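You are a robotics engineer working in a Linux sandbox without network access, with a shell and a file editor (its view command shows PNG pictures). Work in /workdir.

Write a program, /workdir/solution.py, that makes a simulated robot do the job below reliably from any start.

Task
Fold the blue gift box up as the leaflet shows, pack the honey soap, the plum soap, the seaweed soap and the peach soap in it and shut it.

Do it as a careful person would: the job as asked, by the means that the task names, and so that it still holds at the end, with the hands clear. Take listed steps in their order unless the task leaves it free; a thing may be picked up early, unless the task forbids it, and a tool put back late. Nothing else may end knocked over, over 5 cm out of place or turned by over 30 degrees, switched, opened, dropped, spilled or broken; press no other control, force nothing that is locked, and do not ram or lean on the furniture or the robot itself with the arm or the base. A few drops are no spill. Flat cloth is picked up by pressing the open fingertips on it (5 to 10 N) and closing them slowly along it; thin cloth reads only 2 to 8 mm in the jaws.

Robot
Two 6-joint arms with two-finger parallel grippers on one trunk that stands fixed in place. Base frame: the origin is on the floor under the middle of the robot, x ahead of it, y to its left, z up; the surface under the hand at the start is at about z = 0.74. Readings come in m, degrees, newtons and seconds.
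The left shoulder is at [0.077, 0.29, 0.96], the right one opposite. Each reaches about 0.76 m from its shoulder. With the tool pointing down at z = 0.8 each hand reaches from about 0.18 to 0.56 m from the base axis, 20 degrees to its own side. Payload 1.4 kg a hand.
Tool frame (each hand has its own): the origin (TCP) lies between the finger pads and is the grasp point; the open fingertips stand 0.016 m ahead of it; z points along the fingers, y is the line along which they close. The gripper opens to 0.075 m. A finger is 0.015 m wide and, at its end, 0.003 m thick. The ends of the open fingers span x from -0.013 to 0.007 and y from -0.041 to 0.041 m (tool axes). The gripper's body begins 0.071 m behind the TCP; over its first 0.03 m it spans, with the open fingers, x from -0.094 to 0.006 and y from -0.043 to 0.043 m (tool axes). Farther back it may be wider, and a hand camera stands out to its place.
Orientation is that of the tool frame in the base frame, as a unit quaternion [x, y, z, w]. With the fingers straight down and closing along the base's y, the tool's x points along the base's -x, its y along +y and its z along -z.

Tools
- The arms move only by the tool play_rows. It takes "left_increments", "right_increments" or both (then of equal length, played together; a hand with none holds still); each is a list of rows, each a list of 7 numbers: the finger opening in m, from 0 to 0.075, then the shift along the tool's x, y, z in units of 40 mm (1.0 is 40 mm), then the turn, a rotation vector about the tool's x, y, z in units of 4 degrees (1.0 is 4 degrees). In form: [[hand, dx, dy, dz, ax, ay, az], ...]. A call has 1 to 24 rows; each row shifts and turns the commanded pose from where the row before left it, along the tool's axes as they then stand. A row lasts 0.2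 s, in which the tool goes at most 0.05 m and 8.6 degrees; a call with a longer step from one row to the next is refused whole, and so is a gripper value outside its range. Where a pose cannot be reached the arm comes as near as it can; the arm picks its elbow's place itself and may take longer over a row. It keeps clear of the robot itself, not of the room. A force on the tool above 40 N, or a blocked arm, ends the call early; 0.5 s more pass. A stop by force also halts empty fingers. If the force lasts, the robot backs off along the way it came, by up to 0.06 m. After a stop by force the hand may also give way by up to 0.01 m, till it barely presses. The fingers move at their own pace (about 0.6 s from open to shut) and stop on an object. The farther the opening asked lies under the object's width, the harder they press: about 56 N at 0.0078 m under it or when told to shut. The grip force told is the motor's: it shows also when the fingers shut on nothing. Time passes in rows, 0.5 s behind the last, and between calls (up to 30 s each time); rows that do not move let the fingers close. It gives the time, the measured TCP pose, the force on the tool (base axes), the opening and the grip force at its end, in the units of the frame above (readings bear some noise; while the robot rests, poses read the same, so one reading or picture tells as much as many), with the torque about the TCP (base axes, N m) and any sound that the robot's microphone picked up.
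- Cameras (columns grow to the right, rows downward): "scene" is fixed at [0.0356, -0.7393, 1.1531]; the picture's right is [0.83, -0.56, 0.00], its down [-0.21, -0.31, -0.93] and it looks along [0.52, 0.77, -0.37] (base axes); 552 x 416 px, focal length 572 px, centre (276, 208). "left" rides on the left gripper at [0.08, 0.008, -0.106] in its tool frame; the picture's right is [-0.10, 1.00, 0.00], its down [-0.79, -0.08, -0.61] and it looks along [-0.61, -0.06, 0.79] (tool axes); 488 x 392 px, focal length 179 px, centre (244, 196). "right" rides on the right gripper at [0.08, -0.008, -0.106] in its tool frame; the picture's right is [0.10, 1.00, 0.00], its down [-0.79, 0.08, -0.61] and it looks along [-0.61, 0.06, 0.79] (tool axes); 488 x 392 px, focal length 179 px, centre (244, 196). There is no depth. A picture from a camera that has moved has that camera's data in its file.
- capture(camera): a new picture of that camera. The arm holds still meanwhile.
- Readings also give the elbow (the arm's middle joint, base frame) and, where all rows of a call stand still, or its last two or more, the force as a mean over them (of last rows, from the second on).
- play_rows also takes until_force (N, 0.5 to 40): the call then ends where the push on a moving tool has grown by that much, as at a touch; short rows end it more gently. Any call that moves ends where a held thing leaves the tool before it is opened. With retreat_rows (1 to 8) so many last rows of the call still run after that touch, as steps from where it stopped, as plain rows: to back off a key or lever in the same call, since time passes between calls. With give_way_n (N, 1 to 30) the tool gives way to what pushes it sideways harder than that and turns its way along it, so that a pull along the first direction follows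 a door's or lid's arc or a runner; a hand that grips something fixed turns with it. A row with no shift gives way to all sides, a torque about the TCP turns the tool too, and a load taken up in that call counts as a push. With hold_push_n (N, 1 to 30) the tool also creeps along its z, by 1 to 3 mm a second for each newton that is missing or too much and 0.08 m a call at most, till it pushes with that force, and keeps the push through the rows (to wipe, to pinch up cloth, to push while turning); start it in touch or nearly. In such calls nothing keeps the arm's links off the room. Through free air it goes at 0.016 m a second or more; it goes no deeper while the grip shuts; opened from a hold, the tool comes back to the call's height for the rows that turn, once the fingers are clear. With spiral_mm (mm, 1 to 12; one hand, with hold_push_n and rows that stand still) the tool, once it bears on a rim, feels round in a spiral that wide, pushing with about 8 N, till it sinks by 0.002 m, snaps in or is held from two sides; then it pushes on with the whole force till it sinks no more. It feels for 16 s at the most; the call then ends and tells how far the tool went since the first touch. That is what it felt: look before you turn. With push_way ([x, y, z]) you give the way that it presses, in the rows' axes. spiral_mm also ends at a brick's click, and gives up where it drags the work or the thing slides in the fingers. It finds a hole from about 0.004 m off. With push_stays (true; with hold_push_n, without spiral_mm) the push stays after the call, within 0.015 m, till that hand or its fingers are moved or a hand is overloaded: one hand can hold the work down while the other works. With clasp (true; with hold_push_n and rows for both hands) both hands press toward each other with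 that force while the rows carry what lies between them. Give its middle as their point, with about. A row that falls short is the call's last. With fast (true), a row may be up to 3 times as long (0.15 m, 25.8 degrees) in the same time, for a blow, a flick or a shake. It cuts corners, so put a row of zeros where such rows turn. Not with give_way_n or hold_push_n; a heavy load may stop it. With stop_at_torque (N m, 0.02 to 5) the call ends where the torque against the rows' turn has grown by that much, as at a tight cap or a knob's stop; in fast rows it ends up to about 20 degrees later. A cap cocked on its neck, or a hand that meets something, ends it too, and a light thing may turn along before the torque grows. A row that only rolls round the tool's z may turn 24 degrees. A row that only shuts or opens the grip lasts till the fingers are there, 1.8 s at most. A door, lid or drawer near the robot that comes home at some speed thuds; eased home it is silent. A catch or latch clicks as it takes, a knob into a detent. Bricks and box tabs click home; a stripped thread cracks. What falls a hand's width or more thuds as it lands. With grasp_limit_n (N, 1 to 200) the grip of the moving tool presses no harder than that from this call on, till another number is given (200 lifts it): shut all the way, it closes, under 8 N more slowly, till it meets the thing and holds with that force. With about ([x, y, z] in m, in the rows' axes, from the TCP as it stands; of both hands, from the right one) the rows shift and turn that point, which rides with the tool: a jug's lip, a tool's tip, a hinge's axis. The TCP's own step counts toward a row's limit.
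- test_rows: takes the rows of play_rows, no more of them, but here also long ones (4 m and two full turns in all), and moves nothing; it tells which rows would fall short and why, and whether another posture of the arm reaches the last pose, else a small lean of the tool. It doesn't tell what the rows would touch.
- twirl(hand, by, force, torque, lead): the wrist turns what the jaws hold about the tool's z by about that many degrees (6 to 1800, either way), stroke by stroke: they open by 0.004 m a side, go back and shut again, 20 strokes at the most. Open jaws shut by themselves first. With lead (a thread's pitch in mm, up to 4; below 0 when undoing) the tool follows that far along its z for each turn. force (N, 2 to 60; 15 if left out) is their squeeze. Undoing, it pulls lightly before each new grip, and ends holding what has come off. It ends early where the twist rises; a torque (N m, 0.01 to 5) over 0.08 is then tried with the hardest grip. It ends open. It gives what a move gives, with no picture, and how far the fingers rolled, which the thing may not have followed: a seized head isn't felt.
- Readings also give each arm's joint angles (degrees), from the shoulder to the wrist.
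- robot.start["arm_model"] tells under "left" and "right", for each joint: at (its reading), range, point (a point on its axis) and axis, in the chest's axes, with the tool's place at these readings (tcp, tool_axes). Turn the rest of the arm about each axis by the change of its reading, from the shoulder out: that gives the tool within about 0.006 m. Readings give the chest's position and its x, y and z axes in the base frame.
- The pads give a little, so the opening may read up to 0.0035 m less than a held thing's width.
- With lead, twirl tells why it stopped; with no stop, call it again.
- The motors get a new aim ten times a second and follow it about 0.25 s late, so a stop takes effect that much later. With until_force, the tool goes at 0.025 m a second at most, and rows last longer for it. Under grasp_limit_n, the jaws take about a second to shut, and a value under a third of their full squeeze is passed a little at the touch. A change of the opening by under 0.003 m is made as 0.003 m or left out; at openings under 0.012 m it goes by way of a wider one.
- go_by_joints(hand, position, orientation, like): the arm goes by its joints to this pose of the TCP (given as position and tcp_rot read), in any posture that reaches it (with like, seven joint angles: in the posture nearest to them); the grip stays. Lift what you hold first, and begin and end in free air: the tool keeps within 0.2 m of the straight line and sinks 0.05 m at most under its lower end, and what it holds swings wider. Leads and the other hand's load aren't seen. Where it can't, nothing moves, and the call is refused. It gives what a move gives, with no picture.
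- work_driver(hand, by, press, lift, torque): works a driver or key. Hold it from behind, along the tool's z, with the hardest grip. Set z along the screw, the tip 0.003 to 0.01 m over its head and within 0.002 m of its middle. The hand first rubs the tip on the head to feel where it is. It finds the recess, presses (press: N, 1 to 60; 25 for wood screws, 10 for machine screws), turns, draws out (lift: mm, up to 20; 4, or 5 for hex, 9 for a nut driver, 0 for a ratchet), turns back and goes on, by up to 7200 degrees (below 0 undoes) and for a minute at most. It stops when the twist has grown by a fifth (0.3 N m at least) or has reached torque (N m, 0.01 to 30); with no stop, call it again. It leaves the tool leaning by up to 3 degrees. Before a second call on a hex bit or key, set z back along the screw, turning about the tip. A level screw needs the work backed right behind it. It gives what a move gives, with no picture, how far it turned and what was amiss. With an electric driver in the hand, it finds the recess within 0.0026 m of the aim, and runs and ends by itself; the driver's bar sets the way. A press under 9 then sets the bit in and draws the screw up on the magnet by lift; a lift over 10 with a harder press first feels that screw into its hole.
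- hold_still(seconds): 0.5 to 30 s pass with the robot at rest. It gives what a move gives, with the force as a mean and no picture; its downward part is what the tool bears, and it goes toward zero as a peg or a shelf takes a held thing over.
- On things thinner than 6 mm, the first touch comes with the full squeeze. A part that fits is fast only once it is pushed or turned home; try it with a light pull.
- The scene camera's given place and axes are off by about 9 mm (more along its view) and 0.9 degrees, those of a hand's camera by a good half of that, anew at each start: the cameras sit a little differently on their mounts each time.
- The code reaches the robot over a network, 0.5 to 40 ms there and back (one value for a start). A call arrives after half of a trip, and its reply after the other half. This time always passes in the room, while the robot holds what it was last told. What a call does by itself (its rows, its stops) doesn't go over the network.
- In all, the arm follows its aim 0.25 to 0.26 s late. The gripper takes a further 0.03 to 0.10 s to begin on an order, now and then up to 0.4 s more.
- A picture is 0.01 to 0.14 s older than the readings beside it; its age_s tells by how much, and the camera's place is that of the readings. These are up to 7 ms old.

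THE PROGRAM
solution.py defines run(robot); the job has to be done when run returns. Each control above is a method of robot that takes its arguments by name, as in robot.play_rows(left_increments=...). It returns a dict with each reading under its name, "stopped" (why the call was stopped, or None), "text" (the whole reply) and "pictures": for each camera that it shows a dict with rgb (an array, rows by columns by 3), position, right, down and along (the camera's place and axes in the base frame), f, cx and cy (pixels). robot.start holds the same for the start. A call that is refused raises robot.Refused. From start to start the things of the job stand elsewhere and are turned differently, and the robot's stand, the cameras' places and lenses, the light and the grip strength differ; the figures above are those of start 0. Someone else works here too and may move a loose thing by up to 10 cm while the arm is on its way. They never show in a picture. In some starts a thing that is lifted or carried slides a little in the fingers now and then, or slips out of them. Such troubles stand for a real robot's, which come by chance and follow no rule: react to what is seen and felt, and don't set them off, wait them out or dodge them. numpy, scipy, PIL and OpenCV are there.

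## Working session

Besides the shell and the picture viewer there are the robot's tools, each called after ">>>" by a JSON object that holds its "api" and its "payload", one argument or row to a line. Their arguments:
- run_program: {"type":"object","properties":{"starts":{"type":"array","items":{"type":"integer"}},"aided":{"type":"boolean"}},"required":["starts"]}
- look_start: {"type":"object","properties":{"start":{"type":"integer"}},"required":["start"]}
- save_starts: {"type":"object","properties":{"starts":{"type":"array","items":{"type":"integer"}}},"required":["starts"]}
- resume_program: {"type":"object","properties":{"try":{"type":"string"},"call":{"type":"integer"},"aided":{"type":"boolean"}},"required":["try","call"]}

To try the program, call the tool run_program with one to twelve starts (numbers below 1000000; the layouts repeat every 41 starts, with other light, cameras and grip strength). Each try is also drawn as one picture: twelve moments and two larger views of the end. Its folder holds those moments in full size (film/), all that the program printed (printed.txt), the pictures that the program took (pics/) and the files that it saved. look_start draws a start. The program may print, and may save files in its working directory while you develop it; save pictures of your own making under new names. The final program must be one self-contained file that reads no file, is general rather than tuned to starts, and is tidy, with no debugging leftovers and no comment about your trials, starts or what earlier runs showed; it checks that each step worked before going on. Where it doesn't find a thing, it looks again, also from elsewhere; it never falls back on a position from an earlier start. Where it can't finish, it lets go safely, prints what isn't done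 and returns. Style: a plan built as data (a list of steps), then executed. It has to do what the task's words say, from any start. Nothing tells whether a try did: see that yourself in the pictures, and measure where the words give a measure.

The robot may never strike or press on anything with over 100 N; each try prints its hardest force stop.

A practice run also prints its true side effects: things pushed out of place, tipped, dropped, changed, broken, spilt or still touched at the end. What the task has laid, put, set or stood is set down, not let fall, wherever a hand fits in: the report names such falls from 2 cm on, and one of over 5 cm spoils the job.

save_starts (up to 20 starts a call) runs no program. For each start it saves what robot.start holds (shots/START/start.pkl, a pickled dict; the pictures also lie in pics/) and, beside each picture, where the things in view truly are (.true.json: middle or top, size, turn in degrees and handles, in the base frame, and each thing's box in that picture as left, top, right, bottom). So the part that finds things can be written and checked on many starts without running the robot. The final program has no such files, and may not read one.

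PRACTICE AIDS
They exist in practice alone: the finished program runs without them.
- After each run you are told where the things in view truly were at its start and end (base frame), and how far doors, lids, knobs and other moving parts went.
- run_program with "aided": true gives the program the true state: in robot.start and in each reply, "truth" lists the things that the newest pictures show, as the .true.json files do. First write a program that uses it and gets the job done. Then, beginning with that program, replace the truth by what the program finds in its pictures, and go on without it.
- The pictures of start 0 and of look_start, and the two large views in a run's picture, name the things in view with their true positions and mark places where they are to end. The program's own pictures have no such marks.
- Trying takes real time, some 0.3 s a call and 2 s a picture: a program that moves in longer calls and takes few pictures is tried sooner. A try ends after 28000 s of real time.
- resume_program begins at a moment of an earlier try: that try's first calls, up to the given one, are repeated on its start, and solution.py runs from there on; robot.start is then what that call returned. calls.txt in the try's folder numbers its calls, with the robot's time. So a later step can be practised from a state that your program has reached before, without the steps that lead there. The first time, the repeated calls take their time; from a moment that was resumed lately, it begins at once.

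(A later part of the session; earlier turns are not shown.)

```bash
cd /workdir && cat dev/steps.py
```

```text
def lean(out=0, forward=0, yaw=0):
    """A left hand's turn: its body leans outward, its tip points forward, its slanted flank is turned inward."""
    return ry(-forward) @ rx(-out) @ rz(-yaw) @ DOWN


FORWARD, INWARD, UP = vec(1, 0, 0), vec(0, -1, 0), vec(0, 0, 1)


class Job:
    def __init__(self, robot):
        self.rig = Rig(robot)
        self.origin, self.axes, self.folds = vec(0, 0, 0), np.eye(3), {}

    def way(self, hand, p, R, grip=0.0, at=TIP, push=(0, 0, 0)):
        """A waypoint in the box's frame, given as for the left hand and mirrored for the right."""
        M = np.eye(3) if hand == 'left' else MIRROR
        return Way(self.origin + self.axes @ M @ p, self.axes @ M @ R @ M, grip, M @ at, self.axes @ M @ push)

    def local(self, p):
        return (p - self.origin) @ self.axes

    def move(self, hand, ways, **options):
        self.rig.move({hand: ways}, **options)

    def locate(self, tag='', cams=('scene',), keep=False, **expected):
        self.folds.update({k.replace('_', ' '): v for k, v in expected.items()})
        if self.rig.robot.T is None: return
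        angles(self, tag, cams)
        for k, t in self.rig.robot.T.items():
            if 'now' in t: self.folds[k.replace(' wall top', ' top').replace(' wall', '').replace('lid wing', 'wing').replace('lid tuck', 'tuck')] = t['now']
        if keep: return
        b = self.rig.robot.T['box']
        self.origin, self.axes = vec(*b['centre'][:2], BOARD), rz(b['yaw'] + 90)


def press(job, hand, p, R, force=18, side=(0, 0)):
    spot = job.way(hand, (*p, CARD), R)
    job.move(hand, [spot.but(0.07 * UP - 0.04 * spot.R[:, 2]), spot.but(0.015 * UP)])
    job.move(hand, [spot, job.way(hand, (*p, CARD), R, push=(*side, -force))], step=0.005)


def back_off(job, hand, by=0.07, up=0.03):
    now = job.rig.way[hand].but(push=(0, 0, 0))
    job.move(hand, [now, now.but(up * UP - by * now.R[:, 2])], newton=6)


def bear(job, hand, force):
    job.move(hand, job.rig.way[hand].but(push=-force * UP), newton=5)


def park(job, hand):
    job.move(hand, job.way(hand, (-0.06, 0.23, 0.13), lean(20, 10, 30)))


def swing(job, hand, crease, inward, angle, radius, R, along=0.0, across=0.0, grip=0.0, at=TIP, normal=UP):
    """The waypoint at a flap's face, pushing toward its crease (along) and onto its face (across)."""
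    radial = -cos(angle) * inward + sin(angle) * normal
    tangent = sin(angle) * inward + cos(angle) * normal
    return job.way(hand, crease + radius * radial, R, grip, at, across * tangent - along * radial)


def stroke_edge(job, hand, crease, inward, radius, back, stages):
    """Presses the fingertips on a flap's edge and draws it up. Tells how many stages the edge stayed with them."""
    rig, R = job.rig, lean(back, 20)
    at = min((vec(x, y, 0.016) for x in (-0.003, 0.007) for y in (-0.003, 0.003)), key=lambda c: R @ c @ (UP - 0.5 * inward))

    def flat(gap, z, forward=0, down=0):
        return job.way(hand, crease - (radius + gap) * inward + z * UP, R, 0, at, forward * inward - down * UP)

    def overshoot():
        way = rig.way[hand]
        return (rig.point(hand) - way.p) @ (job.way(hand, crease, R).p - way.p) / radius

    job.move(hand, [flat(0.025, 0.035), flat(0.015, 0.012)])
    job.move(hand, [flat(0.015, 0, 0, 5), flat(-0.01, -0.003, 1, 5), flat(0, 0, stages[0][0][1], 5)], step=0.006, newton=2)
    most, angle, held = overshoot() + 0.009, 0, 0
    out = [round(overshoot() * 1000)]
    for stage in stages:
        job.move(hand, [swing(job, hand, crease, inward, a, radius, R, force, 1, at=at) for a, force in stage], newton=2)
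        angle = stage[-1][0]
        out.append(round(overshoot() * 1000))
        if overshoot() > most:
            break
        held += 1
    print('   stroke', back, out, held)
    job.move(hand, [swing(job, hand, crease, inward, a, radius + d, R, at=at) for a, d in ((angle, 0.008), (max(angle - 15, 15), 0.03))], newton=4)
    return held


def pry(job, hand, flap, crease, radius):
    """Lifts a flat flap by friction on its edge, far enough to stay ajar."""
    lift = [[(a, 8) for a in range(2, 21, 2)], [(a, 8) for a in range(23, 45, 3)]]
    widen = [[(a, min(6, 8 - a / 10)) for a in range(3, 70, 4)]]
    for back in (-5, -1, 3, -8, 8, -3, 12, 1) * 2:
        if stroke_edge(job, hand, crease, INWARD, radius, back, lift):
            job.locate('lift', (hand,))
            stroke_edge(job, hand, crease, INWARD, radius, 18, widen)
            job.locate('widen', (hand,), **{flap: 25})
            if job.folds[flap] > 17:
                return
    raise Trouble('a flap would not lift')


def drag(job):
    if job.rig.robot.T is None: return
    job.locate()
    if job.origin[0] < 0.385: return
    ways = {h: job.way(h, (0.02, 0.075, CARD), lean(22)) for h in HANDS}
    shift = vec(0.37 - 0.02 - job.origin[0], 0, 0)
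    job.rig.move({h: [w.but(0.06 * UP), w.but(0.015 * UP)] for h, w in ways.items()})
    job.rig.move({h: [w, w.but(push=(0, 0, -5))] for h, w in ways.items()}, step=0.005)
    job.rig.move({h: [w.but(shift, push=(-2.5, 0, -5)), w.but(shift, push=(0, 0, -3)), w.but(shift + 0.06 * UP)] for h, w in ways.items()}, step=0.01)
    job.locate()


def pry_side(job, hand):
    park(job, hand)
    press(job, OTHER[hand], (0.0, 0.0), lean(38, 0, 30), 20, side=(0, -4))
    pry(job, hand, hand + ' inner', vec(0, 0.1606, 0), 0.06)
    back_off(job, OTHER[hand])
    park(job, OTHER[hand])


def pry_wing(job):
    job.move('right', job.way('right', (0.12, 0.2, 0.1), lean(0, 20)))
    press(job, 'left', (0.18, 0.03), lean(38, 20, 20), 20, side=(0, -4))
    pry(job, 'right', 'right wing', vec(0.188, 0.0878, 0), 0.048)
    back_off(job, 'left')


def raise_back(job):
    hand, crease = 'right', vec(DEPTH, 0.078, 0)
    press(job, 'left', (-0.01, 0.06), lean(38, 5, 30))
    R = lean(50, 10, 0)
    job.move(hand, [job.way(hand, p, R) for p in ((0.155, 0.175, 0.05), (0.155, 0.16, 0.015))])
    ways = [job.way(hand, (0.155, y, 0.008), R, push=(0, -f, 0)) for y, f in ((0.145, 0), (0.1, 2))]
    ways += [swing(job, hand, vec(DEPTH, y, 0), -FORWARD, a, r, lean(52, 10 - a / 6), 0, 1.5) for a, r, y in ((15, 0.098, 0.09), (30, 0.09, 0.078), (60, 0.078, 0.078), (90, 0.078, 0.078))]
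    job.move(hand, ways, step=0.01)
    show(job, hand); job.locate(90)
    job.move(hand, [swing(job, hand, vec(DEPTH, y, 0), -FORWARD, a, r, lean(52, 10 - a / 6)) for a, r, y in ((60, 0.078, 0.085), (30, 0.085, 0.09), (12, 0.09, 0.1), (15, 0.09, 0.18))]
             + [job.way(hand, (0.1, 0.21, 0.1), lean(30, 10))], step=0.02)
    job.locate('rel', back=24)


def tip_back(job):
    hand = 'left'
    back_off(job, hand, 0.05)
    R = lean(22, 12, 10)
    job.move(hand, [job.way(hand, (0.1, 0.05, 0.1), R), job.way(hand, (0.125, 0.03, 0.07), R)])
    job.folds['back'] = 0
    job.move(hand, [swing(job, hand, vec(DEPTH, 0.03, 0), -FORWARD, a, 0.075, R) for a in (35, 15, 2)] + [job.way(hand, (0.131, 0.03, CARD), R, push=(0, 0, -14))], step=0.008)
    job.locate('tipped', keep=True)


def pinch_front(job):
    hand = 'right'
    def hold(tilt, angle, grip, back=0.0, down=0):
        crease = vec(DEPTH - 2 * DEPTH * cos(tilt), 0.066, 2 * DEPTH * sin(tilt))
        return job.way(hand, crease + (0.04 + back) * vec(-cos(angle), 0, sin(angle)), lean(20, 90 - angle, 90), grip, vec(0, 0, 0), -down * UP)
    job.move(hand, [job.way(hand, (-0.08, 0.15, 0.15), lean(20, 20, 60), 0.07), hold(25, 62, 0.07, 0.055), hold(25, 52, 0.07, 0.02), hold(25, 52, 0.07)], step=0.02)
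    job.locate('at', ('scene', 'right'), keep=True)
    job.move(hand, [hold(25, 52, 0)] * 4)
    show(job, hand); job.locate('shut', keep=True)
    back_off(job, 'left', 0.05, 0.08)
    job.move(hand, [hold(12, 70, 0), hold(0, 92, 0, down=3), hold(0, 55, 0, down=3)], step=0.008, turn=5)
    show(job, hand); job.locate('up', keep=True)
    press(job, 'left', (-0.03, 0.07), lean(30, 20, 90), 20)
    job.move(hand, [hold(0, 55, 0.03)] * 3 + [hold(0, 60, 0.03, 0.07), job.way(hand, (-0.02, 0.2, 0.13), lean(25, 10, 45))])
    job.locate('done', front=45)


def flatten_back(job):
    hand = 'right'
    R = lean(50, 5)
    job.move(hand, [job.way(hand, p, R) for p in ((0.11, 0.2, 0.09), (0.135, 0.17, 0.015), (0.135, 0.13, 0.012))])
    def arc(points, across, along=0, step=0.012):
        job.move(hand, [swing(job, hand, vec(DEPTH, 0.072, 0), -FORWARD, a, r, lean(50, np.interp(a, (10, 70), (5, -6))), along, across) for a, r in points], step=step)
        show(job, hand)
    arc(((20, 0.08), (40, 0.078), (60, 0.076), (80, 0.07), (95, 0.06), (110, 0.052), (125, 0.048), (140, 0.046)), 3); job.locate(140)
    arc([(a, 0.05) for a in (125, 110)], 0); job.locate(110)
    bear(job, 'left', 2); job.locate('light')
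    arc([(a, 0.055) for a in range(95, 49, -15)], 0); job.locate('rel')
    job.move(hand, job.way(hand, (0.1, 0.2, 0.07), lean(50, 0)))
    back_off(job, 'left', 0.06, 0.03); job.locate('gone', back=70, lid=-12)


def hold_base(job, hand):
    job.locate()
    park(job, OTHER[hand])
    press(job, hand, (0.04, 0.064), lean(33, 5, 90), 20)


def let_go(job, hand):
    back_off(job, hand, 0.04, 0.07)


def fold_front(job):
    hand = 'right'
    crease = vec(-DEPTH, 0.05, 0)
    def edge(a):
        return job.way(hand, crease + 0.06 * vec(-cos(a), 0, sin(a)) + vec(-0.003, 0, -0.014), lean(27, 13, 90), push=(1.5, 0, 0))
    def face(a, f):
        return swing(job, hand, crease, FORWARD, a, 0.048, lean(27, np.interp(a, (90, 130), (13, 8)), 90), 0, f)
    job.move(hand, [job.way(hand, p, lean(27, 13, 90)) for p in ((-0.11, 0.1, 0.1), (-0.128, 0.05, 0.07), (-0.125, 0.05, 0.018))])
    job.folds['front'] = 0
    job.move(hand, [edge(a) for a in (35, 55, 70)] + [face(a, 3) for a in (85, 100, 115, 130)] + [face(145, 6), face(160, 14)], step=0.012); show(job, hand); job.locate(160)
    job.move(hand, face(172, 24), step=0.012); show(job, hand); job.locate(172)
    job.move(hand, [face(a, 0) for a in (150, 130, 115)], step=0.012, newton=5); job.locate(115)
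    bear(job, 'left', 3)
    job.move(hand, [face(a, 0) for a in range(100, 69, -15)], step=0.012); job.locate('rel', front=90, left_front_ear=-39, right_front_ear=-39)
    bear(job, 'left', 20)
    job.move(hand, [job.way(hand, p, lean(27, 13, 90)) for p in ((-0.085, 0.05, 0.05), (-0.1, 0.09, 0.09))])


def wall_axes(wall, angle):
    """A long wall's crease, the way up it, and its inward normal."""
    s = 1 if wall == 'back' else -1
    return s * DEPTH * FORWARD, s * cos(angle) * FORWARD + sin(angle) * UP, -s * sin(angle) * FORWARD + cos(angle) * UP


def on_front(job, hand, angle, grip=0.0, back=0.0, force=0):
    crease, up, _ = wall_axes('front', angle)
    R = lean(42, 90 - angle, 90)
    return job.way(hand, crease - 0.054 * INWARD + 0.044 * up - back * R[:, 2], R, grip, vec(0, 0, 0), -force * up)


def hold_front(job, hand):
    job.locate()
    angle = job.folds['front']
    job.move(hand, [on_front(job, hand, angle, 0.035, back) for back in (0.09, 0.05)])
    job.move(hand, on_front(job, hand, angle, 0.035), step=0.012)
    job.move(hand, [on_front(job, hand, angle)] * 6 + [on_front(job, hand, angle, force=8)], grasp_limit_n=15)
    show(job, hand)


def release(job, hand, by=0.06):
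    now = job.rig.way[hand].but(push=(0, 0, 0))
    job.move(hand, [now] + [now.but(grip=0.025)] * 2, newton=6)
    back_off(job, hand, by, 0.02)


EAR_LEANS = {'front': ((30, 90, 170), (32, 32, 30), (23, 10, -6), (90, 90, 90)),
             'back': ((0, 60, 120, 170), (51, 48, 30, 28), (-3, 17, 25, 30), (0, 10, 30, 35))}


def fold_ear(job, hand, wall):
    holder = OTHER[hand]
    job.locate()
    rest, (knots, *turns) = job.folds[wall], EAR_LEANS[wall]

    def slant(a):
        return np.interp(a, (-30, -8), (89, 77)) if wall == 'front' else np.interp(a, (100, 176), (rest, 42))

    def at(a, force=0):
        crease, up, normal = wall_axes(wall, slant(a))
        crease = crease - 0.0935 * INWARD + np.interp(a, (-50, 0), (0.034, 0.026)) * up
        radius = 0.031 / cos(a) if a < 30 else 0.036
        return swing(job, hand, crease, INWARD, a, radius, lean(*(np.interp(a, knots, t) for t in turns)), 0, force, normal=normal)

    first = -58 if wall == 'front' else -27
    start = at(first)
    above = 0.055 * UP if wall == 'front' else -0.05 * start.R[:, 2]
    job.move(hand, [start.but(above + 0.02 * UP), start.but(above), start])
    job.folds[hand + ' ' + wall + ' ear'] = 91
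    sweep = [a for a in (-45, -30, -19, -8, *range(15, 136, 20)) if a > first]
    ways = {hand: [at(a, 1) for a in sweep]}
    if wall == 'front':
        ways[holder] = [on_front(job, holder, slant(a), force=8) for a in sweep]
    job.rig.move(ways, step=0.01); show(job, hand); job.locate(135, keep=True)
    job.move(hand, [at(a, 1.4) for a in (150, 165, 176)], step=0.01); show(job, hand); job.locate(176, ('scene', hand), keep=True)
    job.move(hand, [at(a) for a in range(150, 74, -15)], step=0.015)
    back_off(job, hand, 0.06, 0.05)
    if wall == 'front':
        job.move(holder, on_front(job, holder, 90, force=8), turn=5)
    job.locate('rel', ('scene', hand), front=89, back=rest if wall == 'front' else 43)


def lid_hinge(wall):
    return vec(DEPTH + WALL * cos(wall), 0, WALL * sin(wall))


def hold_ear(job, hand):
    job.locate()
    rest = job.folds['back']

    def at(wall, grip=0.0, back=0.0, push=(0, 0, 0), out=0):
        crease, up, normal = wall_axes('back', wall)
        R = lean(out, wall - rest - 3 + 250 * back)
        return job.way(hand, crease - 0.0935 * INWARD + 0.04 * up + 0.034 * normal - back * R[:, 2], R, grip, vec(0, 0, 0), push)

    job.move(hand, [at(rest, 0.035, back) for back in (0.08, 0.045)])
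    job.move(hand, at(rest, 0.035), step=0.012)
    job.move(hand, [at(rest)] * 6, grasp_limit_n=45); show(job, hand); job.locate('pinched', ('scene', hand), keep=True)
    job.move(hand, [at(a, push=(-1, 0, -2)) for a in np.linspace(rest, 92, 6)] + [at(92, push=(-1, 0, -13), out=-3)], step=0.008, turn=5)
    show(job, hand); job.locate('upright', ('scene', hand), back=90)


def flatten_wing(job, hand):
    job.locate()
    rest = 90 + job.folds['lid']

    def at(a, lid, force=0):
        slope, normal = vec(cos(lid), 0, sin(lid)), vec(-sin(lid), 0, cos(lid))
        return swing(job, hand, lid_hinge(90) - 0.0878 * INWARD + 0.064 * slope, INWARD, a, 0.032, lean(np.interp(a, (-50, 0), (42, 35)), np.interp(a, (-50, 0), (35, 25)), 60), 0, -force, normal=normal)

    wing = job.folds[hand + ' wing']
    start = at(wing + 45, rest)
    job.move(hand, [start.but(-0.05 * start.R[:, 2] + 0.02 * UP), start])
    job.move(hand, [at(wing, rest), at(0, rest - 8, 0.5), at(-25, rest - 16, 0.5), at(-48, rest - 24, 0.5)], step=0.01); show(job, hand); job.locate('pushed', ('scene', hand), keep=True)
    job.move(hand, [at(-20, rest - 12), at(20, rest)], step=0.015)
    job.move(hand, job.way(hand, (0.01, 0.2, 0.13), lean(45, 15, 20)))
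    job.locate('rel', ('scene', hand), **{hand + ' wing': -15})


def roll_side(job, hand):
    job.locate()
    crease, R = vec(-0.012, WIDTH, 0), lean(52, 10)
    job.move(hand, [job.way(hand, p, R) for p in ((-0.012, 0.2, 0.12), (-0.012, 0.24, 0.09), (-0.012, 0.24, 0.02), (-0.012, 0.235, 0.009))], step=0.02)
    job.move(hand, [job.way(hand, (-0.012, y, 0.008), R, push=(0, -1.5, 0)) for y in (0.19, 0.15)]
             + [swing(job, hand, crease, INWARD, a, 0.044, lean(np.interp(a, (20, 80), (52, 70)), 10 + a / 6), 0, 1.3) for a in (15, 35, 55, 75, 86)], step=0.012)
    show(job, hand); job.locate('up', ('scene', hand), keep=True)

    def jaws(fold, part=1.0):
        low, pitch, x = (np.interp(fold, (50, 120), v) for v in ((0.044, 0.026), (25, 36), (-0.012, 0.005)))
        y, z = 0.004 + 0.042 * sin(fold), 0.062 + 0.042 * cos(fold) - low
        grip = part * math.hypot(y, z)
        return job.way(hand, (x, WIDTH + 0.002, low), lean(math.degrees(math.atan2(z, y)), pitch), grip, vec(0.002, grip / 2, 0.016), INWARD - np.interp(fold, (50, 90), (0, 2)) * UP)

    def go(tag, ways, **k):
        job.move(hand, ways, **k); show(job, hand); job.locate(tag, ('scene', hand), keep=True)

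    go('open', [jaws(28, part) for part in np.linspace(0.1, 1, 8)])
    go(112, [jaws(a) for a in range(32, 113, 4)])


def seat_side(job, hand):
    job.locate()
    rig, ridge = job.rig, vec(-0.026, WIDTH - 0.0025, 0.064)

    def palm(out, force, grip, gap=0.003, lift=0.0):
        return job.way(hand, ridge + lift * UP, rx(-out) @ lean(0, 47), grip, vec(0.007, grip / 2 - gap, -0.06), force * (sin(out / 2) * INWARD - UP))

    def go(tag, ways, **k):
        job.move(hand, ways, **k); show(job, hand); job.locate(tag, ('scene', hand), keep=True)
        return rig.clicks >= 2

    rig.clicks = 0
    go('on', [palm(24, 0, 0.052, 0.026, 0.006), palm(24, 5, 0.052, 0.026)], step=0.005, turn=4, grasp_limit_n=25)
    go('crack', [palm(24, 22, 0.052, 0.026)] + [palm(24 - k, 23, 0.052 - 0.003 * k, 0.026) for k in range(1, 7)])
    go('light', [palm(18, 0, 0.034, 0.026, 0.004), palm(8, 0, 0.024, 0.011, 0.005), palm(0, 0, 0.013, 0.006, 0.005)] + [palm(0, 0, 0, 0, 0.005)] * 4, newton=5, turn=4)
    ridge[1] = abs(job.local(rig.point(hand))[1])
    print('   ridge', ridge)
    for force in (20, 24, 28, 28):
        if (go('press', [palm(0, 3, 0.014), palm(0, force, 0.014)]) or go('shut', [palm(0, force, g) for g in (0.011, 0.008, 0, 0, 0, 0)])
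                or go('open', [palm(0, force, 0.014)] * 3 + [palm(0, 3, 0.014)], newton=4)):
            break
    else:
        raise Trouble('no click')
    go('hold', [palm(0, 3, 0.006)] * 2 + [palm(0, 14, 0, 0)] * 3, grasp_limit_n=20, newton=5)
    job.folds.update({hand + ' outer': 90, hand + ' top': 90, hand + ' inner': 90})


def pack(job, hand, name, y):
    job.locate()
    rig = job.rig
    soap = rig.robot.T[name + ' soap'] if rig.robot.T else {'centre': (0.5, 0.3 * SIDE[hand]), 'yaw': 30}
    pad = vec(-0.003, 0, 0.016)

    def grips():
        for flip in (0, 180):
            for out in (0, 10, 20, -10, -20):
                put = job.way(hand, (0.001, y, CARD + 0.004), lean(out, 0, 90), at=pad)
                spin = wrap(soap['yaw'] + flip - math.degrees(math.atan2(job.axes[1, 0], job.axes[0, 0])))
                take = Way(vec(*soap['centre'][:2], BOARD + 0.004), rz(spin) @ put.R, 0.075, pad)
                yield min(20, rig.margin(hand, [take.but(0.07 * UP), take]), rig.margin(hand, [put.but(0.08 * UP), put])) - 0.1 * abs(out - 5) - 0.01 * abs(spin), take, put

    score, take, put = max(grips(), key=lambda g: g[0])
    print('   score', score)
    put = put.but(R=job.axes @ ry(-4) @ job.axes.T @ put.R)
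    job.move(hand, [rig.way[hand].but(0.04 * UP, grip=0.075), take.but(0.07 * UP), take.but(0.03 * UP)]); job.locate('over', (hand,))
    job.move(hand, [take] * 2)
    job.move(hand, [take.but(grip=0)] * 6, grasp_limit_n=15); show(job, hand)
    gates = [job.way(hand, (x, y, 0.09), lean(10, 0, 75), at=pad) for x, y in ((-0.01, 0.25), (-0.015, 0.12))]
    job.move(hand, [take.but(0.08 * UP, grip=0), *gates, put.but(0.08 * UP)], step=0.03); job.locate('hover', ('scene', hand)); show(job, hand)
    job.move(hand, [put, put.but(push=-2 * UP)]); show(job, hand)
    job.move(hand, [put.but(grip=0.064)] * 3 + [put.but(0.08 * UP, grip=0.064)]); job.locate('put', ('scene', hand))
    if rig.robot.T: print('   soap', (job.local(vec(*rig.robot.T[name + ' soap']['centre'])) * 1000).round(), rig.robot.T[name + ' soap']['yaw'])
    job.move(hand, [gate.but(grip=0.064) for gate in gates[::-1]])


def lid_axes(lid):
    """The lid's crease, the way up the lid and its inward normal."""
    return vec(DEPTH, 0, WALL), vec(-sin(lid), 0, cos(lid)), vec(-cos(lid), 0, -sin(lid))


def hold_lid(job, hand):
    job.locate()
    park(job, OTHER[hand])

    def at(lid, grip=0.0, back=0.0, force=0):
        crease, up, _ = lid_axes(lid)
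        z, x = cos(18) * INWARD - sin(18) * up, -sin(18) * INWARD - cos(18) * up
        return job.way(hand, crease + 0.05 * up - 0.07 * INWARD - back * z, np.array([x, np.cross(z, x), z]).T, grip, push=-force * up)

    job.move(hand, [at(0, 0.07, 0.11), at(-3, 0.07, 0.08)])
    job.move(hand, at(-3, 0.07), step=0.015)
    job.move(hand, [at(-3)] * 6, grasp_limit_n=50); show(job, hand); job.locate('pinched', ('scene', hand), keep=True)
    job.move(hand, [at(8, force=3), at(8, force=7)], turn=5); show(job, hand); job.locate('held', ('scene', hand), lid=10)


def fold_tuck(job, hand):
    def at(a, force=0):
        crease, up, normal = lid_axes(np.interp(a, (0, 30, 90), (10, 20, 12)))
        return swing(job, hand, crease + 0.11 * up - 0.01 * INWARD, -up, a, 0.036, lean(28, np.interp(a, (20, 130), (-3, 24)), 90), 0, force, normal=normal)

    start = at(-45)
    job.move(hand, [start.but(job.axes @ (0.005, SIDE[hand] * 0.19, 0)), start.but(job.axes @ (0.005, 0, 0))])
    job.move(hand, [at(0)] + [at(a, 2.5) for a in (20, 40, 60)], step=0.01); show(job, hand); job.locate(60, ('scene', hand), keep=True)
    job.move(hand, [at(a, 2.5) for a in (80, 100, 125)], step=0.01); show(job, hand); job.locate(118, ('scene', hand), keep=True)
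    job.move(hand, [at(a) for a in (90, 60, 30)], step=0.015)
    back_off(job, hand, 0.03, 0.02)
    job.move(hand, job.way(hand, (-0.03, 0.22, 0.2), lean(30, 20, 60)))
    job.locate('rel', ('scene', hand), tuck=62)


def free_lid(job, hand):
    now = job.rig.way[hand].but(push=(0, 0, 0))
    job.move(hand, [now] + [now.but(grip=0.06)] * 3, newton=6)
    back_off(job, hand, 0.11, 0.0)
    job.locate('free', ('scene', hand), lid=3)


def fold_wing(job, hand):
    job.locate()
    rest = job.folds['lid']

    def at(a, force=0, gap=0.0):
        crease, up, normal = lid_axes(rest + np.interp(a, (-5, 15, 90, 130), (0, 6, 2, -4)))
        edge = lambda a, r: r * (sin(a) * normal - cos(a) * INWARD)
        reach = edge(a, 0.031) if a > 45 else edge(a, 0.046) - edge(45, 0.015)
        press = cos(max(a, 45)) * normal + sin(max(a, 45)) * INWARD
        R = rz(-np.interp(a, (45, 110), (45, 68))) @ lean(0, np.interp(a, (45, 110), (58, 70)))
        return job.way(hand, crease + 0.054 * up - 0.0878 * INWARD + reach - (0.004 + gap) * press, R, push=force * press)

    start = at(-14, gap=0.012)
    job.move(hand, [start.but(-0.07 * start.R[:, 2]), start], step=0.02)
    job.move(hand, [at(a, 1.2 * (a > 0)) for a in (-5, 10, 25, 45, 60)], step=0.01); show(job, hand); job.locate(60, ('scene', hand), keep=True)
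    job.move(hand, [at(a, 1.6) for a in (80, 100, 120, 135)], step=0.01); show(job, hand); job.locate(135, ('scene', hand), keep=True)
    job.move(hand, [at(a) for a in (110, 85, 60)] + [at(50, gap=0.02)], step=0.015)
    back_off(job, hand, 0.06, 0.02)
    job.locate('rel', ('scene', hand), **{hand + ' wing': 72})


def shut_lid(job, hand):
    other = OTHER[hand]
    job.locate()
    rest = job.folds['lid']

    def top(lid, force=0, lift=0.0):
        crease, up, normal = lid_axes(lid)
        return job.way(other, crease + 0.08 * up - 0.04 * INWARD - (0.003 + lift) * normal, lean(36, 0, 90), push=force * normal)

    def tuck(lid, a, force=0, pull=0):
        crease, up, normal = lid_axes(lid)
        return swing(job, hand, crease + 0.11 * up - 0.045 * INWARD, -up, a, 0.028, lean(34, np.interp(lid + a, (80, 170), (10, 35)), 90), -pull, force, normal=normal)

    def go(tag, ways, **k):
        job.rig.move(ways, **k)
        for h in ways: show(job, h)
        job.locate(tag, ('scene', 'left', 'right'), keep=True)

    start = tuck(rest, 25)
    job.rig.move({other: job.way(other, (0.0, 0.2, 0.17), lean(36, 10, 90)), hand: [start.but(job.axes @ (-0.02, SIDE[hand] * 0.13, 0)), start]})
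    go('on', {hand: [tuck(rest, 60), tuck(rest, 85, 1.3, 0.3)]}, step=0.01)
    go(30, {hand: [tuck(lid, 88, 1.5, 0.5) for lid in (rest + 8, 20, 30)]}, step=0.008)
    go(50, {hand: [tuck(lid, 92, 1.6, 0.6) for lid in (40, 50)]}, step=0.008)
    go('top', {other: [top(50, 0, 0.035), top(50, 0.5)]}, step=0.015)
    go('tuck', {other: [top(52, 1), top(55, 2)], hand: [tuck(52, 105, 2.5, 0.5), tuck(55, 122, 3.2, 0.5)]}, step=0.006)
    go('in', {other: [top(lid, 2) for lid in (61, 67, 73)], hand: [tuck(lid, 180 - lid, 3, 0.5) for lid in (61, 67, 70)]}, step=0.005)
    job.move(hand, [tuck(70, 85), tuck(70, 50).but(job.axes @ (-0.02, SIDE[hand] * 0.04, 0.04))])
    go('home', {other: [top(80, 2.5), top(90, 4), top(90, 9)]}, step=0.005)
    go('off', {other: [top(90), top(90, 0, 0.07)]}, step=0.01)


def test_release(job, hand):
    release(job, hand)
    job.locate('away', ('scene', hand), keep=True)


PLAN = [('drag', drag), ('pry right', pry_side, 'right'), ('pry left', pry_side, 'left'), ('pry wing', pry_wing),
        ('raise back', raise_back), ('tip back', tip_back), ('pinch front', pinch_front), ('flatten back', flatten_back),
        ('hold', hold_base, 'left'), ('fold front', fold_front), ('go', let_go, 'left'), ('hold', hold_front, 'left'),
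        ('ear', fold_ear, 'right', 'front'), ('ear', fold_ear, 'right', 'back'), ('hold', hold_front, 'right'), ('go', release, 'left'), ('ear', fold_ear, 'left', 'front'), ('ear', fold_ear, 'left', 'back'),
        ('hold ear', hold_ear, 'left'), ('go', release, 'right'), ('wing', flatten_wing, 'right'),
        ('roll', roll_side, 'right'), ('seat', seat_side, 'right'), ('go', release, 'left'), ('roll', roll_side, 'left'), ('seat', seat_side, 'left'),
        ('release', test_release, 'left'), ('release', test_release, 'right'), ('park', park, 'left'), ('park', park, 'right'), ('pack', pack, 'right', 'peach', 0.06), ('pack', pack, 'left', 'honey', 0.06), ('pack', pack, 'right', 'plum', 0.02), ('pack', pack, 'left', 'seaweed', 0.02),
        ('hold lid', hold_lid, 'left'), ('wing', fold_wing, 'right'), ('tuck', fold_tuck, 'right'), ('free', free_lid, 'left'), ('hold', hold_front, 'right'),
        ('wing', fold_wing, 'left'), ('go', release, 'right'), ('shut', shut_lid, 'right')]
```

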